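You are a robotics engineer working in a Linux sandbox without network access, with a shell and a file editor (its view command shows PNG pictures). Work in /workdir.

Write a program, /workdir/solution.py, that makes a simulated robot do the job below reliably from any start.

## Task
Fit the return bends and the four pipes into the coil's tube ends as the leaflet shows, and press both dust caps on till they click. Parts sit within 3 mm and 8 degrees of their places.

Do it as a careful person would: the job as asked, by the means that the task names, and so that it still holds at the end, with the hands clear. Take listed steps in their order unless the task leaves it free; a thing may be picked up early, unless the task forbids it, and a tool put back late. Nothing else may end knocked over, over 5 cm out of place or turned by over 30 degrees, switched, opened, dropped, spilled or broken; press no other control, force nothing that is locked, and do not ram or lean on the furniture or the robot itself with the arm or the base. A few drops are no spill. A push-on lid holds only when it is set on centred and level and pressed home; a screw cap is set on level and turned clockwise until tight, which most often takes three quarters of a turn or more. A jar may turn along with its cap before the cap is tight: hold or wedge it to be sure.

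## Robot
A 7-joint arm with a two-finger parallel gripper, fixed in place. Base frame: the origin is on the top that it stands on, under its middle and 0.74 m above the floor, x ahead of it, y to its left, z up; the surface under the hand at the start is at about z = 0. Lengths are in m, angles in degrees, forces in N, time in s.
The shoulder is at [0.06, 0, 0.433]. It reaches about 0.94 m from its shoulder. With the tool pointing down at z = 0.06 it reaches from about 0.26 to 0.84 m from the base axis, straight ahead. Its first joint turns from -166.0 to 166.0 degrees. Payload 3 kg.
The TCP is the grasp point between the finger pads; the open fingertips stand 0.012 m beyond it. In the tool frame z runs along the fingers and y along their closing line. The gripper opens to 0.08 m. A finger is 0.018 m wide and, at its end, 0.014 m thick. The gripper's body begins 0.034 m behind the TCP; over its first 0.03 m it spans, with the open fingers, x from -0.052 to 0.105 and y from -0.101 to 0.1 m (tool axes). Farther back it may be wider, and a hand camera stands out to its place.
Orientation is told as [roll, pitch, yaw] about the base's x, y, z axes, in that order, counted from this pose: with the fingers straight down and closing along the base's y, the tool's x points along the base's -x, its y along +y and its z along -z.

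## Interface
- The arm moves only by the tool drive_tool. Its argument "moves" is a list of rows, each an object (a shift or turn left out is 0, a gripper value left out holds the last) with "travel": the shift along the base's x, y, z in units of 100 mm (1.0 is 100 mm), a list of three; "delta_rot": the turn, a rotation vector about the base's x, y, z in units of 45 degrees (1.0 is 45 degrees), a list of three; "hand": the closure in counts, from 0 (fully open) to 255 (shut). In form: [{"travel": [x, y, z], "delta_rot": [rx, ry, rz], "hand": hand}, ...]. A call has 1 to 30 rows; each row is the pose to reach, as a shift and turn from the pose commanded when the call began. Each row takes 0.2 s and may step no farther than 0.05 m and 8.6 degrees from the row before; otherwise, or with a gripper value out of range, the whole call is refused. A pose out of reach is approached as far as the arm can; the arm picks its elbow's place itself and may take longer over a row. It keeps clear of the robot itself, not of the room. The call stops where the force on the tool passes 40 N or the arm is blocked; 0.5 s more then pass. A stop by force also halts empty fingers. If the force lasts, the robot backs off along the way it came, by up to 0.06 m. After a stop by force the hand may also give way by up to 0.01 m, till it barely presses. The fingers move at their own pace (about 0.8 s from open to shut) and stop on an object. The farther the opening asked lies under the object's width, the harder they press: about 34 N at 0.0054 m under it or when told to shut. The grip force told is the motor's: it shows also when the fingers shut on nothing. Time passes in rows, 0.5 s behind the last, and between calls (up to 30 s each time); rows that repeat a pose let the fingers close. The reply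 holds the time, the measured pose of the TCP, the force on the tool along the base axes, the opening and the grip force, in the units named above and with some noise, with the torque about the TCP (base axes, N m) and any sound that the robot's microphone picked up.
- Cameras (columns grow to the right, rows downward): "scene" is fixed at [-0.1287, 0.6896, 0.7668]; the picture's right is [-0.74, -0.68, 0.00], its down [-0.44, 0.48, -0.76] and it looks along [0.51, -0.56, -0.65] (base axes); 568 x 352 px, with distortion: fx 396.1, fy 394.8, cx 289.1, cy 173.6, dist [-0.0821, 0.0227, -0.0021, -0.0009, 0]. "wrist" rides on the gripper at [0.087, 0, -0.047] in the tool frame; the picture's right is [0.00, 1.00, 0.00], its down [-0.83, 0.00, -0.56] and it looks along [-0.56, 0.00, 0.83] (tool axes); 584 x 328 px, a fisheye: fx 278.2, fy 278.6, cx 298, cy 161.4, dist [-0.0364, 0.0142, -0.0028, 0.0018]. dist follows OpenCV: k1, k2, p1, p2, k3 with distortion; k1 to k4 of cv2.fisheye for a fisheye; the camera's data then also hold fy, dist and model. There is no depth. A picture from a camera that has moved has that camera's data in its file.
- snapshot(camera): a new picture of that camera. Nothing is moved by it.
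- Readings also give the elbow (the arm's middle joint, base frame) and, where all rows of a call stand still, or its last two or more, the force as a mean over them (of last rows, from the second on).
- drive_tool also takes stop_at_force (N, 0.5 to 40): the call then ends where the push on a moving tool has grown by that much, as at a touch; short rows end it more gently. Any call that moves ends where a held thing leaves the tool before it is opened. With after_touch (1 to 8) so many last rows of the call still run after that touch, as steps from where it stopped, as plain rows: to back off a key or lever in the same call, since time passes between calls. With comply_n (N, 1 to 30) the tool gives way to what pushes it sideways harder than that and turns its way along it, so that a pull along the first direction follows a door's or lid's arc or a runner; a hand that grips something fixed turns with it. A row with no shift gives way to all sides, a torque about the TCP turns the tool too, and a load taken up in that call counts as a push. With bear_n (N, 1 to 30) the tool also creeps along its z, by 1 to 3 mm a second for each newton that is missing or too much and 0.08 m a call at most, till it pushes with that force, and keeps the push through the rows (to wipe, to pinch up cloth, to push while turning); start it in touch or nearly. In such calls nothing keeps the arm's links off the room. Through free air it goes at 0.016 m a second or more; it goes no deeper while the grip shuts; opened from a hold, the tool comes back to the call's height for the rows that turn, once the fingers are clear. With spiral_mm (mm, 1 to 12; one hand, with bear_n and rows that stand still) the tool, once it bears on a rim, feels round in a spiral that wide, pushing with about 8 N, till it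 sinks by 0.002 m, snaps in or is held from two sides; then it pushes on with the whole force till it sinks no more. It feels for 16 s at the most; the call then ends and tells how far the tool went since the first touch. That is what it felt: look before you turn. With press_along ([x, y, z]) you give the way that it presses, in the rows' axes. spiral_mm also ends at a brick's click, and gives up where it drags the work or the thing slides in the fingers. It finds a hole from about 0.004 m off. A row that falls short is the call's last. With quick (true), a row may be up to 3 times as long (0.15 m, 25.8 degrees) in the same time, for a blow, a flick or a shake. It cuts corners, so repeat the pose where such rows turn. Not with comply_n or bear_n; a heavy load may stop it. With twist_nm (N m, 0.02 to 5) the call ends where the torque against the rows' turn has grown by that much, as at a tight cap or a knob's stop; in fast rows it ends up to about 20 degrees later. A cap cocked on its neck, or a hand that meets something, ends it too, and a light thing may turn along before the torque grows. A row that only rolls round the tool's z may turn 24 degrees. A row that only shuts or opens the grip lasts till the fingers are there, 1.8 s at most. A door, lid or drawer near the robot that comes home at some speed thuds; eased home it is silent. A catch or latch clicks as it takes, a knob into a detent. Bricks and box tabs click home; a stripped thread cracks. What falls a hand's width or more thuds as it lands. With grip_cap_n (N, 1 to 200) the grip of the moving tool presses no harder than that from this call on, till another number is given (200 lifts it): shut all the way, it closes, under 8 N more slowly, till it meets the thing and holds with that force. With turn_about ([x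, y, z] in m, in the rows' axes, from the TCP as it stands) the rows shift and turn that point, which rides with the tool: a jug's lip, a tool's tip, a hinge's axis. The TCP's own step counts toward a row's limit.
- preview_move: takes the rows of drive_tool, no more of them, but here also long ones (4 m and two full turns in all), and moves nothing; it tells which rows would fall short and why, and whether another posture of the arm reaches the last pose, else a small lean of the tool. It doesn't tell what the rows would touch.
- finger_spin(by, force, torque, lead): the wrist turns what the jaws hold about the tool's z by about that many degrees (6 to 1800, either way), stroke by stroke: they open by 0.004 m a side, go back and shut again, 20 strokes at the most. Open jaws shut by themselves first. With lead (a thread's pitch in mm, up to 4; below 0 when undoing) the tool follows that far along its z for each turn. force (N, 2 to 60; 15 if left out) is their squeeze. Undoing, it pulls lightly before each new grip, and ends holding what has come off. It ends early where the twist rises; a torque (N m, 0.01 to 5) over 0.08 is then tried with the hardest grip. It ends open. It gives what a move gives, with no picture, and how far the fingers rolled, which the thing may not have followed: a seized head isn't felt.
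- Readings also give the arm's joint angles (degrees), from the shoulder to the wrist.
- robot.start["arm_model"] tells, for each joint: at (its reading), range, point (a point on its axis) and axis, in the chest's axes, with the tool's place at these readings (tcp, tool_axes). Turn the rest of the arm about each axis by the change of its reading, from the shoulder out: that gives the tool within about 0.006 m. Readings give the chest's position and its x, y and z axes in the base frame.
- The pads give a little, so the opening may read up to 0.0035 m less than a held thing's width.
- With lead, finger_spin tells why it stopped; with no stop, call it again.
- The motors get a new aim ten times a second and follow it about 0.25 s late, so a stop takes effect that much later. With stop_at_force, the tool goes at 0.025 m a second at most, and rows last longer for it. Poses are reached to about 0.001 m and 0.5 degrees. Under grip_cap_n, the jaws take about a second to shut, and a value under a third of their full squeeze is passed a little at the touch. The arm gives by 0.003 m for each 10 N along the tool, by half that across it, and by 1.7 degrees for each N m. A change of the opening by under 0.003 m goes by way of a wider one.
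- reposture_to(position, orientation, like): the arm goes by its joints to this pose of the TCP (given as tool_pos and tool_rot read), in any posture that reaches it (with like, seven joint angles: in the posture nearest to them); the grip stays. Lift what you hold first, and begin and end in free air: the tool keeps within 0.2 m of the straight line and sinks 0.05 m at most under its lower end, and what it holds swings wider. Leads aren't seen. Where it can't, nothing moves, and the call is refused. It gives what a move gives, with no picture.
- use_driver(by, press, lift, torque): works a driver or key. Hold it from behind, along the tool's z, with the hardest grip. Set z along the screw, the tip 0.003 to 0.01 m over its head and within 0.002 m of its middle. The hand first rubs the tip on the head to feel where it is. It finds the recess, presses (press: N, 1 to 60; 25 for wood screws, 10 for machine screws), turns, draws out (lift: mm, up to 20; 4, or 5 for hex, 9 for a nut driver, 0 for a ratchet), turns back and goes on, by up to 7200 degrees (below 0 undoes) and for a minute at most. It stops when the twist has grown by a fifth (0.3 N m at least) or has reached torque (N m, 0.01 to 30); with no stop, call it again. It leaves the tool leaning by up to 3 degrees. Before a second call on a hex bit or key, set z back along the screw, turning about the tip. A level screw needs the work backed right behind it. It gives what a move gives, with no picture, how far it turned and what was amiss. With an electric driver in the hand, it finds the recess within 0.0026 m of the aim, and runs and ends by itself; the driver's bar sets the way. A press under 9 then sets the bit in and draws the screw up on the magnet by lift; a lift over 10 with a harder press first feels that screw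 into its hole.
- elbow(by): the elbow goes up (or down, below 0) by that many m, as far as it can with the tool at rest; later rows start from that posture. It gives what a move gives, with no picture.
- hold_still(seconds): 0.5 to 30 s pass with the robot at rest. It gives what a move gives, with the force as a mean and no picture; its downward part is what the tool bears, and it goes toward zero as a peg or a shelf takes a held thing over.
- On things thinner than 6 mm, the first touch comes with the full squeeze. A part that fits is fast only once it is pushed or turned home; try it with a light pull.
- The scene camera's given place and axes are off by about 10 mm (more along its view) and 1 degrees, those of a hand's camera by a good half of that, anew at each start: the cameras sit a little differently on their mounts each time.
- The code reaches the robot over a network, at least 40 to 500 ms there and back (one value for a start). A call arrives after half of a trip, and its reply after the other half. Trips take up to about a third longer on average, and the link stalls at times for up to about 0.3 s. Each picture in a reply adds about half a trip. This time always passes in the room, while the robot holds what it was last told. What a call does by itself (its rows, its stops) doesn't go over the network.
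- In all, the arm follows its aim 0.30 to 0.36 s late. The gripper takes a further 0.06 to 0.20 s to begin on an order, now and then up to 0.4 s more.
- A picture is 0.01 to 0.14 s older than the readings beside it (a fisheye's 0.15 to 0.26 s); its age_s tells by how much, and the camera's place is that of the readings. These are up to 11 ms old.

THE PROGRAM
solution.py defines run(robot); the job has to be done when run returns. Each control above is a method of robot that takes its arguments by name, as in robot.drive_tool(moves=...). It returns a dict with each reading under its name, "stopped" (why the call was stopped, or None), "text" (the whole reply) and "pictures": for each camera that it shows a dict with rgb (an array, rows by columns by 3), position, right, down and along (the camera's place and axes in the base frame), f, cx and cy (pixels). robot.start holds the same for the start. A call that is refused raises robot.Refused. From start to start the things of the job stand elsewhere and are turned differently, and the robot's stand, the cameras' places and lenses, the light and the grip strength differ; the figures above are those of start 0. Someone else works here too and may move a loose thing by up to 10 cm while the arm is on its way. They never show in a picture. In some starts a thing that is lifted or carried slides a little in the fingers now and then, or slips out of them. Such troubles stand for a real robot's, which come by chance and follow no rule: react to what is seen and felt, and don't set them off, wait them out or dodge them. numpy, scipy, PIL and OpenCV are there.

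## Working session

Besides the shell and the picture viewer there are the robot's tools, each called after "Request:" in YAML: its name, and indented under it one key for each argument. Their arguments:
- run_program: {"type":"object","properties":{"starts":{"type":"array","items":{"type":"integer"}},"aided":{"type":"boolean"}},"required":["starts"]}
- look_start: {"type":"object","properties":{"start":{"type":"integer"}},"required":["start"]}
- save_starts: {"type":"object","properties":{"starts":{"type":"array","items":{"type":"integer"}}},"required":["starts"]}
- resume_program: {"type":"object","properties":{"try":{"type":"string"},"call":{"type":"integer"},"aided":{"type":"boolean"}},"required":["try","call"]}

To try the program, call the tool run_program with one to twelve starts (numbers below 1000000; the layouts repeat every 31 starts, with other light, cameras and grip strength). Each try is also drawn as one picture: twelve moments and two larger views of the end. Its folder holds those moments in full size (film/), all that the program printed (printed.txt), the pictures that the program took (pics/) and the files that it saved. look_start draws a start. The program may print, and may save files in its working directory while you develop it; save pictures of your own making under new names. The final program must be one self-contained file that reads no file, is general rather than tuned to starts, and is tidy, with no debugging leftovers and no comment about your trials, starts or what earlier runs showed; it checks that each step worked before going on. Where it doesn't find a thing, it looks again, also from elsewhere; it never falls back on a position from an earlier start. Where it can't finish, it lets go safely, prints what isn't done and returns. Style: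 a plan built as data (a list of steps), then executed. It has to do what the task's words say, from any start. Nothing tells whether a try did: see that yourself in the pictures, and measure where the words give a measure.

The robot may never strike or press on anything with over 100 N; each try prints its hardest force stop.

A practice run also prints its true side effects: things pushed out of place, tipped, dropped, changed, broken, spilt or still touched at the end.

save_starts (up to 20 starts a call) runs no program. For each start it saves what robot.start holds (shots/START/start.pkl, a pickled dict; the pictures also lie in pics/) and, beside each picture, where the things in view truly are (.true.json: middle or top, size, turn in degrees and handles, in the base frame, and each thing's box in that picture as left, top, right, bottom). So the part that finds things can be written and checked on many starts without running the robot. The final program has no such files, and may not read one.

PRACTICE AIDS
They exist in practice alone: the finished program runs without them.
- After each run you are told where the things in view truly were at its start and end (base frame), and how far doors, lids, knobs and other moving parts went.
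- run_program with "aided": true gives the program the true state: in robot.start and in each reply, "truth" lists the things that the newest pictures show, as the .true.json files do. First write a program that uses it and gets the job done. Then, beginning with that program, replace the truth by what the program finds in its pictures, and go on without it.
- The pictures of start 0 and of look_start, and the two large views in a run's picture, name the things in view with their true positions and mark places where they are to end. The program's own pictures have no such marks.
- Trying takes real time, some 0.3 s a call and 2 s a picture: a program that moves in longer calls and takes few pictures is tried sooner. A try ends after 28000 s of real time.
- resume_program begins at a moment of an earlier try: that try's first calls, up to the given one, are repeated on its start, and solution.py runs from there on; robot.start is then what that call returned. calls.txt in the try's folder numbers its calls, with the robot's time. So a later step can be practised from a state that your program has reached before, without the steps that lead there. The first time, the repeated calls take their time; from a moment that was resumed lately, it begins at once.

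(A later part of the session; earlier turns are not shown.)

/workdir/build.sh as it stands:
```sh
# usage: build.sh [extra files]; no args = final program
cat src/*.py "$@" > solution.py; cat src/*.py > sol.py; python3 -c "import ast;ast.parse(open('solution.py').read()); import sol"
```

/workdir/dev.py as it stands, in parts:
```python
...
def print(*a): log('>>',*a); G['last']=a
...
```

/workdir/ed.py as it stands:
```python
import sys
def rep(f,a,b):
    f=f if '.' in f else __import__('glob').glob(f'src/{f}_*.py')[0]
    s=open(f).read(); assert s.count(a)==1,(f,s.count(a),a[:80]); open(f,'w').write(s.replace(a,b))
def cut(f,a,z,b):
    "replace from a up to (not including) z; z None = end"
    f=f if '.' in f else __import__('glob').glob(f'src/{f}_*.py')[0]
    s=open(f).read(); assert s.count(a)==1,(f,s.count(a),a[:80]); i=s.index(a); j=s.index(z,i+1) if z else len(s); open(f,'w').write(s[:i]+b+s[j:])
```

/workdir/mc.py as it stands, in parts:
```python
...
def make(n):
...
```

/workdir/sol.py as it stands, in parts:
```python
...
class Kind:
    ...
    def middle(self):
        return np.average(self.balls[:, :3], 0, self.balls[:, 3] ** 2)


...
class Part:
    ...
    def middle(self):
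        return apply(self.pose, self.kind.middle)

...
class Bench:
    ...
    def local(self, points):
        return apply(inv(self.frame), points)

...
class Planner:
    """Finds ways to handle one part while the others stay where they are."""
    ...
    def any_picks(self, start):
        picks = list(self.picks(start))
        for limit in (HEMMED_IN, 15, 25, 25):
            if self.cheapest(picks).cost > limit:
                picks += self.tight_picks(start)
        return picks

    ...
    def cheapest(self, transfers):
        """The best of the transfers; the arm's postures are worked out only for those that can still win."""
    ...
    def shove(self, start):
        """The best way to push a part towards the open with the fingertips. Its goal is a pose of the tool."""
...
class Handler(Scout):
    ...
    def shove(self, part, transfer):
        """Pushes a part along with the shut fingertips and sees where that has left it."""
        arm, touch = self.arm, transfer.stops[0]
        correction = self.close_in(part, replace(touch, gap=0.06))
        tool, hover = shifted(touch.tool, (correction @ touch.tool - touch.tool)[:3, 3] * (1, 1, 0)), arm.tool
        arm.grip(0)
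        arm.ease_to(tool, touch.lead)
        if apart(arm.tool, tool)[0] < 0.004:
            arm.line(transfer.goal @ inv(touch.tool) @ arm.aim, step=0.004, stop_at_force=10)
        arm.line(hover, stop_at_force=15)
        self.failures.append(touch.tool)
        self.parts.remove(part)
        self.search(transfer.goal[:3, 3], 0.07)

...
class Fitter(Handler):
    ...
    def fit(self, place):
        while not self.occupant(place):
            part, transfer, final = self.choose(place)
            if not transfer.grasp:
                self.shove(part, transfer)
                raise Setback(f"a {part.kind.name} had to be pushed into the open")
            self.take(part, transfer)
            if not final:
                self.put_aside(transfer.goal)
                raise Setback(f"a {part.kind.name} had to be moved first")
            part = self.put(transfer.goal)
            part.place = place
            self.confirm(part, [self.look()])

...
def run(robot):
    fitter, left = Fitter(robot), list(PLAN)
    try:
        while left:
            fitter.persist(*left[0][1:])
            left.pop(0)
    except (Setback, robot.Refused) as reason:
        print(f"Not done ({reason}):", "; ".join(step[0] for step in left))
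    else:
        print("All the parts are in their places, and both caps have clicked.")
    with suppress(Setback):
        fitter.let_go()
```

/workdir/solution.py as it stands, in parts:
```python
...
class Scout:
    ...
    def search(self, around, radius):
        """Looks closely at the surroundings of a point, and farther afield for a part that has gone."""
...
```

View /workdir/pics/c.png

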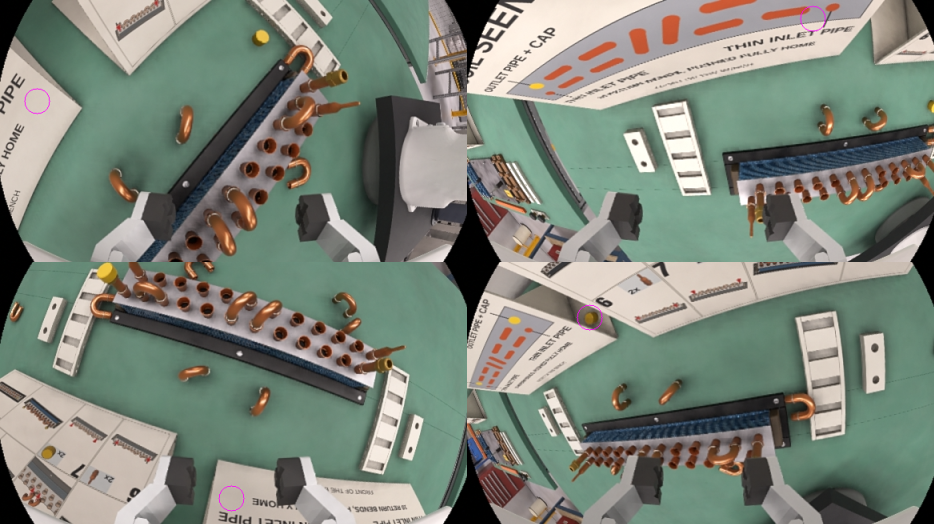

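```bash
cd /workdir; cat > e1.py <<'E'
from ed import *
rep('i','step=0.004, stop_at_force=10)','step=0.0014, stop_at_force=8)')
rep('i','f"a {part.kind.name} had to be pushed','f"one {part.kind.name} had to be pushed')
rep('i','f"a {part.kind.name} had to be moved','f"one {part.kind.name} had to be moved')
rep('i','suppress(Setback)','suppress(Setback, robot.Refused)')
E
python3 e1.py; sh build.sh
cat > t3.py <<'E'
from mc import *
for n in eval(sys.argv[1]):
    i,b,p,O=make(n); out=[]
    for O2 in (O,[]):
        pl=Planner(b,p.kind,O2,near,[],np.random.default_rng(0)); c=pl.cheapest(pl.any_picks(p.pose)); out.append('%.0f'%c.cost)
        if c.cost<20: break
        s=pl.shove(p.pose); out.append('shove' if s.stops else '-')
        if s.stops: break
    if len(out)>2: print(n,'L%d'%i,p.kind.name[-9:],p.middle[:2].round(2),b.local(p.middle)[:2].round(3),*out,flush=True)
E
timeout 570 python3 t3.py "[2,58]+list(range(120,400,2))" > o1.txt & timeout 570 python3 t3.py "[101]+list(range(121,400,2))"; wait; cat o1.txt
```

```text
101 L9 turn bend [ 0.21 -0.1 ] [-0.094  0.147] inf - inf -
121 L8 turn bend [ 0.21 -0.01] [-0.085 -0.06 ] inf - inf -
131 L14 turn bend [0.14 0.13] [-0.107 -0.07 ] inf - inf -
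133 L16 nlet pipe [ 0.15 -0.18] [-0.066 -0.166] inf - inf -
153 L21 nlet pipe [ 0.14 -0.06] [-0.164  0.189] inf - inf -
175 L23 turn bend [0.19 0.11] [-0.085  0.196] inf - inf -
191 L3 turn bend [ 0.19 -0.11] [-0.085 -0.194] inf - inf -
213 L5 nlet pipe [0.12 0.  ] [-0.185 -0.198] inf - inf -
235 L20 turn bend [0.91 0.22] [-0.033 -0.507] inf - inf -
265 L23 turn bend [-0.01  0.18] [-0.181  0.382] inf - inf -
295 L5 turn bend [0.2  0.21] [-0.105  0.007] inf - inf -
387 L11 tlet pipe [0.11 0.06] [-0.21  -0.278] inf - inf -
2 L25 tlet pipe [ 0.16 -0.11] [-0.109 -0.219] inf - 19
58 L15 nlet pipe [ 0.22 -0.1 ] [-0.079  0.154] inf - 18
190 L9 turn bend [0.1  0.18] [-0.205  0.433] inf - inf -
208 L27 nlet pipe [0.47 0.79] [0.174 0.442] inf - inf -
236 L16 turn bend [ 0.13 -0.11] [-0.128 -0.132] inf - inf -
256 L13 turn bend [ 0.2  -0.13] [-0.105  0.117] inf - inf -
270 L17 turn bend [0.11 0.14] [-0.137 -0.161] inf - inf -
324 L14 dust cap [0.17 0.12] [-0.08  -0.078] inf - inf -
342 L24 tlet pipe [0.41 0.77] [0.113 0.419] inf - inf -
364 L17 dust cap [0.5  0.77] [0.247 0.466] inf - inf -
378 L20 nlet pipe [0.07 0.2 ] [-0.052  0.333] inf - inf -
380 L17 turn bend [0.13 0.18] [-0.123 -0.118] inf - inf -
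386 L10 turn bend [ 0.21 -0.06] [-0.092 -0.113] inf - inf -
```

```bash
cd /workdir; python3 - <<'E'
import ast,re,collections
s=open('solution.py').read(); t=ast.parse(s)
names=collections.Counter(re.findall(r'[A-Za-z_]\w*',s))
print([n for n,c in names.items() if c==1 and re.search(r'(def |class |^|import |, )'+n+r'\b(\(| =|,|:)',s,re.M)][:60])
print([(i+1,len(l)) for i,l in enumerate(s.splitlines()) if len(l)>120])
print([l.strip() for l in s.splitlines() if re.search(r'\b(trial|debug|TODO|earlier run|start \d)',l) ][:10])
E
python3 -m pyflakes solution.py 2>&1 | head
```

```text
[]
[(219, 121), (407, 121), (409, 128), (487, 123), (594, 122), (1126, 124), (1553, 126)]
['trial = np.clip(x + self.rng.normal(0, step, x.shape), -1, 1)', 'found = trouble(k, trial)', 'x, least = np.where((found < least)[:, None], trial, x), np.minimum(found, least)']
python3.13: No module named pyflakes
```

```bash
cd /workdir; ls; awk 'length>120{print FILENAME": "FNR": "$0}' solution.py src/*; wc -l solution.py; grep -n "trial" solution.py
```

```text
br.sh
brief.py
build.sh
cal0.pkl
cam.py
caps.pkl
capset.py
capv.py
cv.py
dev.py
dev_d.py
dev_inj.py
dev_n.py
dev_r.py
dev_survey.py
dev_x.py
dl.py
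drag_39.pkl
drag_43.pkl
e1.py
e2.py
e3.py
ed.py
hard.py
hv.py
last.sh
lay.py
m1.py
m2.py
m3.py
m4.py
m5.py
mc.py
mkres.py
mont.py
o1.txt
o2.txt
off.py
pics
pv.py
runs
shots
sol.py
solution.py
src
src_019
src_025
src_028
src_ctx3
start0
t1.py
t2.py
t3.py
t8.py
t9.py
tab.py
v0.py
why.py
wide.py
xlib.py
xlib2.py
xlib3.py
solution.py: 219:                grasps((0, -pipe_length / 2, 0), (0, 180), range(-40, 41, 20), [0.008], pipe_length, 2.0, inserts=False)])
solution.py: 407:     for link, a, b, r, first in [(1, (0, 0, -0.07), (0, 0, 0.07), 0.062, 4), (0, (0, 0, -0.13), (0, -0.06, 0), 0.062, 4),
solution.py: 409:                                  (4, (0, 0, -0.3), (0, 0, -0.22), 0.06, 6), (4, (0, 0.05, -0.18), (0, 0.085, -0.08), 0.032, 6)]:
solution.py: 487:     return np.clip(np.r_[lifted, nodes + shares * (raised - nodes) + rng.normal(0, spread, (count, 7))], LOW + 3, HIGH - 3)
solution.py: 594:             body, carried = [np.minimum(*self.clearance(apply(shifted(tool, shifts), points))) for points in (BODY, load)]
solution.py: 1126:         """Moves gently to a pose by way of an offset from it, taking up what the arm falls short. Tells if it got there."""
solution.py: 1553:         """Stops with the shut fingertips close beside a part or on top of it, and the way in which each would press on it."""
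src/b_model.py: 127:                grasps((0, -pipe_length / 2, 0), (0, 180), range(-40, 41, 20), [0.008], pipe_length, 2.0, inserts=False)])
src/c_kin.py: 108:     for link, a, b, r, first in [(1, (0, 0, -0.07), (0, 0, 0.07), 0.062, 4), (0, (0, 0, -0.13), (0, -0.06, 0), 0.062, 4),
src/c_kin.py: 110:                                  (4, (0, 0, -0.3), (0, 0, -0.22), 0.06, 6), (4, (0, 0.05, -0.18), (0, 0.085, -0.08), 0.032, 6)]:
src/d_room.py: 23:     return np.clip(np.r_[lifted, nodes + shares * (raised - nodes) + rng.normal(0, spread, (count, 7))], LOW + 3, HIGH - 3)
src/d_room.py: 130:             body, carried = [np.minimum(*self.clearance(apply(shifted(tool, shifts), points))) for points in (BODY, load)]
src/f_arm.py: 60:         """Moves gently to a pose by way of an offset from it, taking up what the arm falls short. Tells if it got there."""
src/h_plan.py: 184:         """Stops with the shut fingertips close beside a part or on top of it, and the way in which each would press on it."""
1913 solution.py
1476:            trial = np.clip(x + self.rng.normal(0, step, x.shape), -1, 1)
1477:            found = trouble(k, trial)
1478:            x, least = np.where((found < least)[:, None], trial, x), np.minimum(found, least)
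```

```bash
cd /workdir; sed -n 1,480p solution.py
```

```text
"""Pipes a coil: ten return bends, four pipes and two dust caps, in the leaflet's order."""
from contextlib import suppress
from dataclasses import dataclass, field, replace
from itertools import product

import cv2
import numpy as np
from scipy import ndimage
from scipy.sparse.csgraph import dijkstra
from scipy.spatial.transform import Rotation

# ---------------------------------------------------------------- poses

X, Y, Z = np.eye(3)
DOWN = np.diag([-1.0, 1.0, -1.0])


def dot(a, b):
    return np.einsum("...i,...i", a, b)


def length(v):
    return np.sqrt(dot(v, v))


def unit(v):
    return v / (length(v)[..., None] + 1e-12)


def turn(axis, degrees):
    return Rotation.from_rotvec(np.multiply.outer(np.radians(degrees), axis)).as_matrix()


def pose(position=(0, 0, 0), axes=np.eye(3)):
    """A 4x4 pose, or a stack of them."""
    position, axes = np.asarray(position, float), np.asarray(axes, float)
    T = np.zeros(np.broadcast_shapes(position.shape[:-1], axes.shape[:-2]) + (4, 4))
    T[..., :3, :3], T[..., :3, 3], T[..., 3, 3] = axes, position, 1
    return T


def inv(T):
    return np.linalg.inv(T)


def apply(T, points):
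    points = np.asarray(points, float)
    if points.ndim == 1:
        return T[..., :3, :3] @ points + T[..., :3, 3]
    return points @ np.swapaxes(T[..., :3, :3], -1, -2) + T[..., None, :3, 3]


def shifted(T, shift):
    return pose(shift) @ T


def nudged(T, change):
    """T moved in its own axes by a shift and a rotation vector."""
    return T @ pose(change[..., :3], Rotation.from_rotvec(change[..., 3:]).as_matrix())


def rotvec(A, B):
    """The turn from pose A to pose B about the base axes, in degrees."""
    return Rotation.from_matrix(B[..., :3, :3] @ np.swapaxes(A[..., :3, :3], -1, -2)).as_rotvec(degrees=True)


def apart(A, B):
    return length(A[..., :3, 3] - B[..., :3, 3]), length(rotvec(A, B))


def between(A, B, shares):
    shares = np.asarray(shares, float)[:, None]
    spin = Rotation.from_rotvec(shares * rotvec(A, B), degrees=True).as_matrix()
    return pose(A[:3, 3] + shares * (B[:3, 3] - A[:3, 3]), spin @ A[:3, :3])


def angle(a, b):
    return np.degrees(np.arccos(np.clip(dot(unit(a), unit(b)), -1, 1)))


def heading(v):
    return np.degrees(np.arctan2(v[..., 1], v[..., 0]))


def grid(*axes):
    return np.stack(np.meshgrid(*axes, indexing="ij"), -1).reshape(-1, len(axes))


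def shortfall(value, least, ample):
    """0 where the value is ample, rising to 1 at the least allowed, and infinite below that."""
    return np.where(value >= least, np.clip((ample - value) / (ample - least), 0, 1) ** 2, np.inf)


# ---------------------------------------------------------------- the coil and its parts
# The bench frame lies on the bench under the coil's middle: x towards the cards, y to the left.

PITCH, ROW_SPACING = 0.03175, 0.0275
RIM_Z, SEAT_Z, CAP_SEAT_Z = 0.0736, 0.062, 0.116
FRONT, BACK = -0.5, 0.5
RACK_Z, STAND_FOOT_Z = 0.012, 0.006
CARD_SLOPE, CARD_TOP, WALL_X = 1.96, 0.27, 0.4
PAD_Z = 0.003  # the middle of the finger pads, along the tool's z


def both_sides(low, high):
    return [(low, high), ((low[0], -high[1], low[2]), (high[0], -low[1], high[2]))]


BRACKETS = both_sides((-0.031, 0.203, 0), (0.031, 0.217, 0.03))
STANDS = both_sides((0.03, 0.362, 0), (0.12, 0.398, 0.016))
FIXTURES = ([((-0.051, -0.227, 0), (0.051, 0.227, 0.008)), ((-0.03, -0.203, 0), (0.03, 0.203, 0.056))]
            + BRACKETS + STANDS + both_sides((-0.04, 0.263, 0), (0.16, 0.325, RACK_Z)))


def tube(row, column, z=RIM_Z):
    return np.array([row * ROW_SPACING, (column - 5.5 - row / 2) * PITCH, z])


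def ring(radius, z, flats=0):
    a = np.radians(np.arange(0, 360, 15))
    if flats:
        radius = radius / np.cos(a % (2 * np.pi / flats) - np.pi / flats)
    return np.c_[radius * np.cos(a), radius * np.sin(a), np.full(len(a), z)] / 1000


def loft(rings):
    """Convex pieces between successive rings."""
    return np.array([np.r_[a, b] for a, b in zip(rings, rings[1:]) if np.abs(a.mean(0) - b.mean(0)).max() > 1e-5])


def lathe(*profile):
    return loft([ring(*point) for point in profile])


def arch(degrees):
    return pose(0.022 * Z, turn(Y, -degrees)) @ pose(PITCH / 2 * X)


@dataclass(eq=False)
class Grasp:
    tool: np.ndarray  # the tool's pose in the part's frame
    width: float
    cost: float = 0.0
    contact: tuple = (0, 0, PAD_Z)  # where the pads bear, in the tool frame
    spare: float = 1.0  # by how much the fingers may open beyond the width
    aligns: bool = False  # the closing fingers turn the part into line
    inserts: bool = True


def grasps(spot, yaws, tilts, depths, width, cost=0.0, across=0.0, **traits):
    """Grasps that close across a spot, lean about their closing line and hold it at some depth of the pads."""
    return [Grasp(pose(spot, turn(Z, yaw) @ turn(Y, tilt) @ DOWN) @ inv(pose(contact)), width,
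                  cost + min(abs(tilt), 60) / 45 + ((contact[2] - PAD_Z) / 0.006) ** 2, contact, **traits)
            for yaw in yaws for tilt in tilts for contact in [(across * np.sign(tilt), 0, depth) for depth in depths]]


def either_way(*angles):
    return [*angles, *np.negative(angles)]


def pinches():
    """Grasps round the outside of a lying bend, from a leg's end to the arch."""
    flat = pose(axes=turn(X, -90))
    return [replace(grasp, tool=flat @ grasp.tool)
            for side in (1, -1)
            for yaw, x, z, width in ((60, 0.0015, 0.0165, 0.052), (45, 0.0032, 0.0187, 0.053),
                                     (30, 0.0055, 0.0205, 0.052), (0, 0.007, 0.022, 0.044))
            for grasp in grasps((side * x, -z, 0), (-side * yaw, 180 - side * yaw), range(-45, 46, 15),
                                [0.008, 0.0105], width, 2.0, inserts=False)]


@dataclass(eq=False)
class Kind:
    name: str
    count: int
    pieces: np.ndarray  # its shape as convex pieces, the foot at the origin
    balls: np.ndarray  # its shape as balls: x, y, z, radius
    symmetry: int  # a turn about its z by this many degrees changes nothing
    rests: list  # its stable poses on a level top, from upright to the most awkward
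    grasps: list

    @property
    def middle(self):
        return np.average(self.balls[:, :3], 0, self.balls[:, 3] ** 2)


TUBES = np.array([tube(row, column) for row in (FRONT, BACK) for column in range(12)])
TUBE_END = lathe((6.05, -17.5), (6.4, -12), (6.5, -3.6), (8.7, -0.3), (8.7, 0))
LEG = lathe((6, 0), (6, 11), (6, 22))
BEND = Kind(
    "return bend", 10,
    np.r_[LEG + PITCH / 2 * X, LEG - PITCH / 2 * X, loft([apply(arch(a), ring(6, 0)) for a in range(0, 181, 15)])],
    np.array([(side * PITCH / 2, 0, z, 0.006) for side in (1, -1) for z in (0.005, 0.011, 0.017)]
             + [(*arch(a)[:3, 3], 0.006) for a in np.linspace(0, 180, 9)]),
    180, [pose(), pose((0, 0.022, 0.006), turn(X, 90))],
    grasps((0, 0, 0.0235), (90, 270), range(-40, 41, 10), [PAD_Z, 0.007], 0.0438)
    + grasps((0, 0, 0.021), (90, 270), range(-80, 81, 5), [0.008, 0.0105], 0.0438)
    + grasps((0, 0, 0.021), (90, 270), either_way(40, 45, 50, 55, 60), [0.0085], 0.0438, across=0.0055)
    + grasps((0, 0, 0.016), (90, 270), either_way(90, 105, 120), [0.008, 0.0105], 0.0438, inserts=False)
    + grasps((0, 0, 0.028), (90, 270), (-20, 0, 20), [0.0105], 0.0412, 3.0, inserts=False)
    + grasps((0, 0, 0.032), (90, 270), (-20, 0, 20), [0.0105], 0.04, 5.0, inserts=False)
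    + grasps((0, 0, 0.0375), (0, 180), range(-45, 46, 15), [PAD_Z, 0.007], 0.012, 0.9, aligns=True)
    + [grasp for side in (1, -1) for grasp in
       grasps((side * 0.015, 0, 0.031), (0, 180), range(-30, 31, 15), [0.005], 0.012, 2.0)
       + grasps((side * 0.009, 0, 0.035), (0, 180), (-35, 0, 35), [0.008], 0.012, 2.0, aligns=True, inserts=False)
       + grasps((side * PITCH / 2, 0, 0.011), (90, 270), either_way(60, 75, 90, 105, 120), [0.008, 0.0105], 0.012, 2.0,
                spare=0.007, inserts=False)]
    + pinches())


def shank_grasps(pipe_length):
    """Grasps for a lying pipe: across its shank, or by its two ends."""
    flat = pose(axes=turn(X, -90))
    return (grasps((0, 0, 0.031), (90, 270), either_way(65, 75, 90, 105), [0.0095], 0.012, 1.0, aligns=True)
            + grasps((0, 0, 0.031), (90, 270), either_way(40, 45, 50, 55), [0.0085], 0.012, 1.0, across=0.0055)
            + [grasp for z in (0.005, 0.018) for grasp in
               grasps((0, 0, z), (90, 270), either_way(65, 90, 115), [0.0095], 0.012, 2.0, aligns=True, inserts=False)]
            + [replace(grasp, tool=flat @ grasp.tool) for grasp in
               grasps((0, -pipe_length / 2, 0), (0, 180), range(-40, 41, 20), [0.008], pipe_length, 2.0, inserts=False)])


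OUTLET = Kind(
    "outlet pipe", 2,
    lathe((6, 0), (6, 15), (6, 30), (6, 45), (8, 45, 6), (8, 53, 6), (7.5, 53), (7.5, 65), (6, 67)),
    np.array([(0, 0, z, 0.006 if z < 0.047 else 0.0075) for z in np.linspace(0.005, 0.061, 10)]),
    60, [pose(), pose((0, 0.035, 0.006), turn(X, 87.5))],
    grasps((0, 0, 0.049), range(0, 360, 60), range(-45, 46, 15), [PAD_Z], 0.016)
    + grasps((0, 0, 0.06), range(0, 360, 60), either_way(35, 45, 55), [0.007], 0.016, 1.0)
    + grasps((0, 0, 0.062), range(30, 360, 60), either_way(35, 45, 55), [0.008], 0.015, 2.0)
    + grasps((0, 0, 0.055), (90, 270), either_way(65, 90, 115), [0.0095], 0.017, 2.0, aligns=True, inserts=False)
    + shank_grasps(0.067))
INLET = Kind(
    "thin inlet pipe", 2,
    lathe((6, 0), (6, 13), (6, 26), (6, 40), (2.3, 50), (2.3, 62), (2.3, 73), (1.3, 76)),
    np.array([(0, 0, z, 0.006) for z in np.linspace(0.005, 0.039, 7)]
             + [(0, 0, z, 0.0025) for z in np.linspace(0.048, 0.074, 6)]),
    30, [pose(), pose((0, 0.03, 0.006), turn(X, 90))],
    grasps((0, 0, 0.04), range(0, 360, 30), (-15, 0, 15), [0.004], 0.012)
    + grasps((0, 0, 0.036), range(0, 360, 30), either_way(30, 45, 55), [PAD_Z, 0.008], 0.012)
    + grasps((0, 0, 0.062), (90, 270), either_way(65, 90, 115), [0.008], 0.0046, 3.0, aligns=True, inserts=False)
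    + shank_grasps(0.076))
CAP = Kind(
    "dust cap", 2, lathe((10.6, 0), (10.6, 15.6)),
    np.array([(*point, 0.005) for z in (4.5, 11.1) for point in ring(6, z)[::3]]),
    30, [pose(), pose((0, 0.008, 0.0106), turn(X, 90)), pose(0.0156 * Z, turn(X, 180))],
    grasps((0, 0, 0.012), range(0, 360, 30), range(-45, 46, 15), [PAD_Z, 0.006], 0.021)
    + grasps((0, 0, 0.0135), range(0, 360, 30), range(-45, 46, 15), [0.009], 0.021, 2.0, inserts=False)
    + grasps((0, 0, 0.009), (90, 270), either_way(45, 55, 65, 75, 90), [0.0075], 0.021, 0.5)
    + grasps((0, 0, 0.006), range(0, 360, 30), either_way(135, 155, 175), [0.008], 0.021, across=0.002, inserts=False))
KINDS = [BEND, OUTLET, INLET, CAP]
STAND_HOLES = [(kind, (x, y, STAND_FOOT_Z)) for kind, x in ((INLET, 0.05), (OUTLET, 0.1)) for y in (-0.38, 0.38)]


@dataclass(eq=False)
class Place:
    name: str
    kind: Kind
    pose: np.ndarray  # in the bench frame


def bend_place(name, one, other):
    a, b = tube(*one, SEAT_Z), tube(*other, SEAT_Z)
    return Place(name, BEND, pose((a + b) / 2, turn(Z, heading(b - a))))


ENDS = (("right", 0), ("left", 11))
ROW_PAIRS = list(enumerate((1, 3, 7, 9), 1))
TUBE_PLACES = (
    [bend_place(f"bend across the rows {n}", (FRONT, column), (BACK, column)) for n, column in ((1, 5), (2, 6))]
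    + [bend_place(f"back-row bend {n}", (BACK, column), (BACK, column + 1)) for n, column in ROW_PAIRS]
    + [bend_place(f"front-row bend {n}", (FRONT, column), (FRONT, column + 1)) for n, column in ROW_PAIRS]
    + [Place(f"{end} outlet pipe", OUTLET, pose(tube(BACK, column, SEAT_Z))) for end, column in ENDS]
    + [Place(f"{end} inlet pipe", INLET, pose(tube(FRONT, column, SEAT_Z))) for end, column in ENDS])
CAP_PLACES = [Place(f"{end} dust cap", CAP, pose(tube(BACK, column, CAP_SEAT_Z))) for end, column in ENDS]
PLACES = TUBE_PLACES + CAP_PLACES


@dataclass(eq=False)
class Part:
    kind: Kind
    pose: np.ndarray  # in the base frame
    place: Place = None  # where it has been fitted

    @property
    def middle(self):
        return apply(self.pose, self.kind.middle)

    @property
    def pieces(self):
        return apply(self.pose, self.kind.pieces)

    @property
    def spine(self):
        return apply(self.pose, self.kind.balls[:, :3])

    @property
    def in_stand(self):
        return self.kind in (OUTLET, INLET) and self.pose[2, 2] > 0.9 and self.pose[2, 3] < 0.02


# ---------------------------------------------------------------- the arm's geometry

SHOULDER = np.array([0.06, 0.0, 0.433])
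UPPER_ARM, FOREARM, ELBOW_CRANK, WRIST_CRANK, WRIST_TO_TCP = 0.316, 0.384, 0.0825, 0.088, 0.207
LINKS = [pose(a * X, turn(X, alpha)) @ pose(d * Z)
         for a, d, alpha in [(0, 0, 0), (0, 0, -90), (0, UPPER_ARM, 90), (ELBOW_CRANK, 0, 90),
                             (-ELBOW_CRANK, FOREARM, -90), (0, 0, 90), (WRIST_CRANK, 0, 90)]]
# A link's angle is SIGN * the joint's reading + ZERO.
SIGN = np.array([1, 1, 1, -1, 1, -1, 1])
ZERO = np.array([0, 0, 0, 0, 0, 180, 180])
LOW, HIGH = np.array([(-164, 164), (-99, 99), (-164, 164), (6, 174), (-164, 164), (-33, 179), (-209, 119)], float).T
# Balls that fill the forearm, the wrist and the hand: (link, x, y, z, radius).
BALLS = np.array(
    [(3, 0, 0, z, 0.06) for z in (-0.05, 0.05)] + [(3, -0.0825, 0.08, 0, 0.06)]
    + [(4, 0, 0, -0.23, 0.06), (4, 0, 0.05, -0.17, 0.045), (4, 0, 0.075, -0.12, 0.035),
       (4, 0, 0.085, -0.07, 0.035), (4, 0, 0.08, 0, 0.05), (4, 0, 0.035, 0, 0.05)]
    + [(5, 0, 0, 0, 0.05), (5, 0.045, 0, 0, 0.05), (5, 0.088, 0.038, 0, 0.047)]
    + [(6, 0, 0, z, 0.046) for z in (0, 0.035, 0.075)] + [(6, 0, -0.062, 0.085, 0.028), (6, 0, 0.07, 0.095, 0.02)]
    + [(6, 0, y, z, 0.025) for y in np.linspace(-0.08, 0.08, 7) for z in (0.125, 0.153)]
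    + [(6, 0.09, 0, 0.148, 0.022), (6, 0.06, 0, 0.13, 0.014), (6, -0.038, 0, 0.14, 0.022)])
PEDESTAL = ((-0.2, -0.14, 0.07), (0.15, 0.21, 0.1))
# The robot's foot, trunk and camera pole: (one end, other end, radius).
TRUNK = [((0.06, 0, 0.11), (0.06, 0, 0.16), 0.078), ((0.06, 0, 0.16), (0.06, 0, 0.433), 0.062),
         ((0.0, 0, 0.13), (-0.02, 0, 0.13), 0.085), ((-0.16, 0.16, 0), (-0.16, 0.16, 1.5), 0.028)]


def link_poses(q):
    spin = np.radians(SIGN * q + ZERO)[:, :, None]
    cos, sin, T, poses = np.cos(spin), np.sin(spin), np.tile(pose(SHOULDER), (len(q), 1, 1)), []
    for k, link in enumerate(LINKS):
        T = (T.reshape(-1, 4) @ link).reshape(-1, 4, 4)
        x, y = T[:, :, 0].copy(), T[:, :, 1].copy()
        T[:, :, 0], T[:, :, 1] = x * cos[:, k] + y * sin[:, k], y * cos[:, k] - x * sin[:, k]
        poses.append(T)
    return poses


def tool_pose(q):
    return link_poses(np.atleast_2d(q))[-1] @ pose(WRIST_TO_TCP * Z)


def postures(T, swings):
    """The four joint sets (NaN where there is none) that reach T, for each swing of the wrist round the tool."""
    a, d3, d5 = ELBOW_CRANK, UPPER_ARM, FOREARM
    t7 = np.radians(swings - heading(-apply(inv(T), SHOULDER)))[:, None]
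    x6 = T[..., :3, 0] * np.cos(t7) - T[..., :3, 1] * np.sin(t7)
    y6 = np.broadcast_to(-T[..., :3, 2], x6.shape)
    z6 = np.cross(x6, y6)
    reach = T[..., :3, 3] + WRIST_TO_TCP * y6 - WRIST_CRANK * x6 - SHOULDER
    along, across = d3 * d5 - a * a, a * (d3 + d5)
    rx, ry = dot(reach, x6), dot(reach, y6)
    with np.errstate(invalid="ignore"):
        cosine = (dot(reach, reach) - 2 * a * a - d3 ** 2 - d5 ** 2) / (2 * np.hypot(along, across))
        t4 = -np.arctan2(across, along) - np.arccos(cosine)
        c4, s4 = np.cos(t4)[:, None], np.sin(t4)[:, None]
        vx, vy = a * c4 + d3 * s4 - a, d5 - a * s4 + d3 * c4
        spread = np.arccos(vy[:, 0] / np.hypot(rx, ry))
    found = []
    for t6 in (np.arctan2(rx, ry) + spread, np.arctan2(rx, ry) - spread):
        y4 = x6 * np.sin(t6)[:, None] + y6 * np.cos(t6)[:, None]
        x4 = (reach - vy * y4) / vx
        z4 = np.cross(x4, y4)
        t5 = np.arctan2(dot(z6, x4), dot(z6, z4))
        x3, z3 = x4 * c4 - y4 * s4, x4 * s4 + y4 * c4
        t1, t2 = np.arctan2(z3[:, 1], z3[:, 0]), np.arccos(np.clip(z3[:, 2], -1, 1))
        t3 = np.arctan2(-z4[:, 2], -x3[:, 2])
        found += [np.c_[t1, t2, t3, t4, t5, t6, t7], np.c_[t1 + np.pi, -t2, t3 + np.pi, t4, t5, t6, t7]]
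    middle = (LOW + HIGH) / 2
    return ((np.degrees(np.stack(found, 1)) - ZERO) * SIGN - middle + 180) % 360 - 180 + middle


def follow(q, T):
    """The postures that q become when the tool moves a short way to T with the least joint motion."""
    for _ in range(4):
        links = np.stack(link_poses(q), 1)
        tool = links[:, -1] @ pose(WRIST_TO_TCP * Z)
        axes = links[:, :, :3, 2] * SIGN[:, None]
        rates = np.concatenate([np.cross(axes, tool[:, None, :3, 3] - links[:, :, :3, 3]), axes], 2)
        spin = np.cross(tool[:, :3, :3], T[None, :3, :3], axis=1).sum(2) / 2
        error = np.c_[T[:3, 3] - tool[:, :3, 3], spin][:, :, None]
        q = q + np.degrees(rates @ np.linalg.solve(rates.swapaxes(1, 2) @ rates + 1e-5 * np.eye(6), error))[:, :, 0]
    return q, np.abs(error).max((1, 2)) < 0.002


def box_distance(points, low, high):
    outside = np.maximum(np.subtract(low, points), points - np.asarray(high))
    return length(np.maximum(outside, 0))


def rod_distance(points, a, b):
    way, offset = np.subtract(b, a), points - np.asarray(a)
    return length(offset - np.clip(dot(offset, way) / dot(way, way), 0, 1)[..., None] * way)


def base_distance(points):
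    """How far points of the hand are from where the robot stops them short of its pedestal and its trunk."""
    return np.min([box_distance(points, *PEDESTAL) - 0.003]
                  + [rod_distance(points, a, b) - r - 0.008 for a, b, r in TRUNK[:2]], 0)


def arm_balls(q):
    """Where the balls are in the postures q, and their least distance from the rest of the robot."""
    links = link_poses(q)
    balls = np.concatenate([apply(links[k], BALLS[BALLS[:, 0] == k, 1:4]) for k in range(3, 7)], 1)
    gaps = [box_distance(balls, *PEDESTAL)] + [rod_distance(balls, a, b) - r for a, b, r in TRUNK]
    gaps = [gap + 0.012 * (BALLS[:, 3] > 0.1) for gap in gaps]  # the hand's balls bulge out of it
    for link, a, b, r, first in [(1, (0, 0, -0.07), (0, 0, 0.07), 0.062, 4), (0, (0, 0, -0.13), (0, -0.06, 0), 0.062, 4),
                                 (1, (0, 0, 0.06), (0, -0.15, 0), 0.062, 5), (2, (0, 0, -0.2), (0, 0, -0.06), 0.06, 5),
                                 (4, (0, 0, -0.3), (0, 0, -0.22), 0.06, 6), (4, (0, 0.05, -0.18), (0, 0.085, -0.08), 0.032, 6)]:
        gap = rod_distance(balls, apply(links[link], a)[:, None], apply(links[link], b)[:, None]) - r
        gaps.append(np.where(BALLS[:, 0] >= first, gap, 1))
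    return balls, (np.min(gaps, 0) - BALLS[:, 4]).min(1)


def joint_room(q):
    return np.minimum(q - LOW, HIGH - q).min(-1)


def shell(low, high, spacing):
    """Points all over a box's faces, except for the one that looks towards the wrist."""
    counts = np.ceil(np.subtract(high, low) / spacing).astype(int) + 1
    points = grid(*map(np.linspace, low, high, counts))
    return points[(points == low)[:, :2].any(1) | (points == high).any(1)]


# The hand in the tool frame. FINGER is the left one, shut.
WIDEST = 0.08
CAMERA_MOUNT = pose((0.087, 0, -0.047), turn(Y, -34.2) @ turn(Z, 90))
FINGER = shell((-0.009, 0, -0.036), (0.009, 0.014, 0.012), 0.0036)
FINGER[:, 0] *= np.interp(FINGER[:, 2], (-0.024, -0.005), (1.17, 1))
FINGER[:, 1] *= np.interp(FINGER[:, 2], (-0.024, -0.005), (1.85, 1))
BODY = np.r_[shell((-0.02, -0.101, -0.1), (0.02, 0.101, -0.036), (0.007, 0.007, 0.011)),
             shell((-0.053, -0.017, -0.08), (-0.02, 0.017, -0.042), (0.007, 0.007, 0.013)),
             apply(CAMERA_MOUNT, shell((-0.015, -0.015, -0.03), (0.015, 0.015, 0.001), 0.008)),
             apply(pose((0.02, 0, -0.095), turn(Y, -24)), shell((0, -0.008, -0.008), (0.075, 0.008, 0.008), 0.011)),
             shell((-0.028, -0.088, -0.145), (0.028, -0.04, -0.1), 0.016),
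             shell((-0.008, 0.04, -0.125), (0.008, 0.1, -0.1), 0.016),
             np.concatenate([ring(46, z) for z in range(-170, -99, 14)])]


def finger_points(gap):
    left = FINGER + np.multiply.outer(gap, Y / 2)[..., None, :]
    return np.concatenate([left, left * (1, -1, 1)], -2)


def bite(balls, radii):
    """The gap at which the pads meet balls that are given in the tool frame, and the slope of the worse contact."""
    slope = box_distance(balls[..., ::2], (-0.009, -0.036), (0.009, 0.012)) / radii
    bulge = np.where(slope < 1, radii * np.abs(1 - slope ** 2) ** 0.5, -1)
    ends = np.array([bulge + balls[..., 1], bulge - balls[..., 1]])
    return np.maximum(ends.max(-1).sum(0), 0), np.where(ends == ends.max(-1, keepdims=True), slope, 0).max((0, -1))


def hand_boxes(gap):
    boxes = [((-0.022, -0.103, -0.1), (0.022, 0.103, -0.033))]
    for thick, start, end in ((0.0155, -0.007, 0.0125), (0.022, -0.016, -0.005), (0.028, -0.036, -0.013)):
        boxes += both_sides((-0.0105, gap / 2 + 0.001, start), (0.0105, gap / 2 + thick, end))
    return boxes


def load_points(gap, held=None):
    """Points of the fingers and of the part that they hold."""
    return np.r_[finger_points(gap)[::5], held.pieces.reshape(-1, 3)[::5] if held else np.zeros((0, 3))]


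# ---------------------------------------------------------------- room to move

MAP_CORNER, MAP_SIZE = np.array([-0.55, -0.8]), (1000, 1600)  # maps of the bench have 1 mm cells
MARGINS = np.array([0, 1, 2, 3, 5, 8, 13, 20])  # mm
RAISED = [(-5, 0, 120, 0, 65), (-35, 0, 148, 0, 55)]  # joints 2 to 6 with the hand high above the bench
TALL_THINGS = [((-0.03, -0.2, 0), (0.03, 0.2, 0.108))] + both_sides((WALL_X - 0.08, 0.6, 0), (WALL_X, 0.9, 2))
LEAD = 0.028  # the last, slow stretch of the hand's way to a part or a place
SWINGS = np.r_[-180:-14:7.5, -10, -6, -3, -1, 0, 1, 3, 6, 10, 15:180:7.5]


def corners(low, high):
    return grid(*zip(low, high))


def stepping_stones(start, goal, spread, rng, count=120):
```

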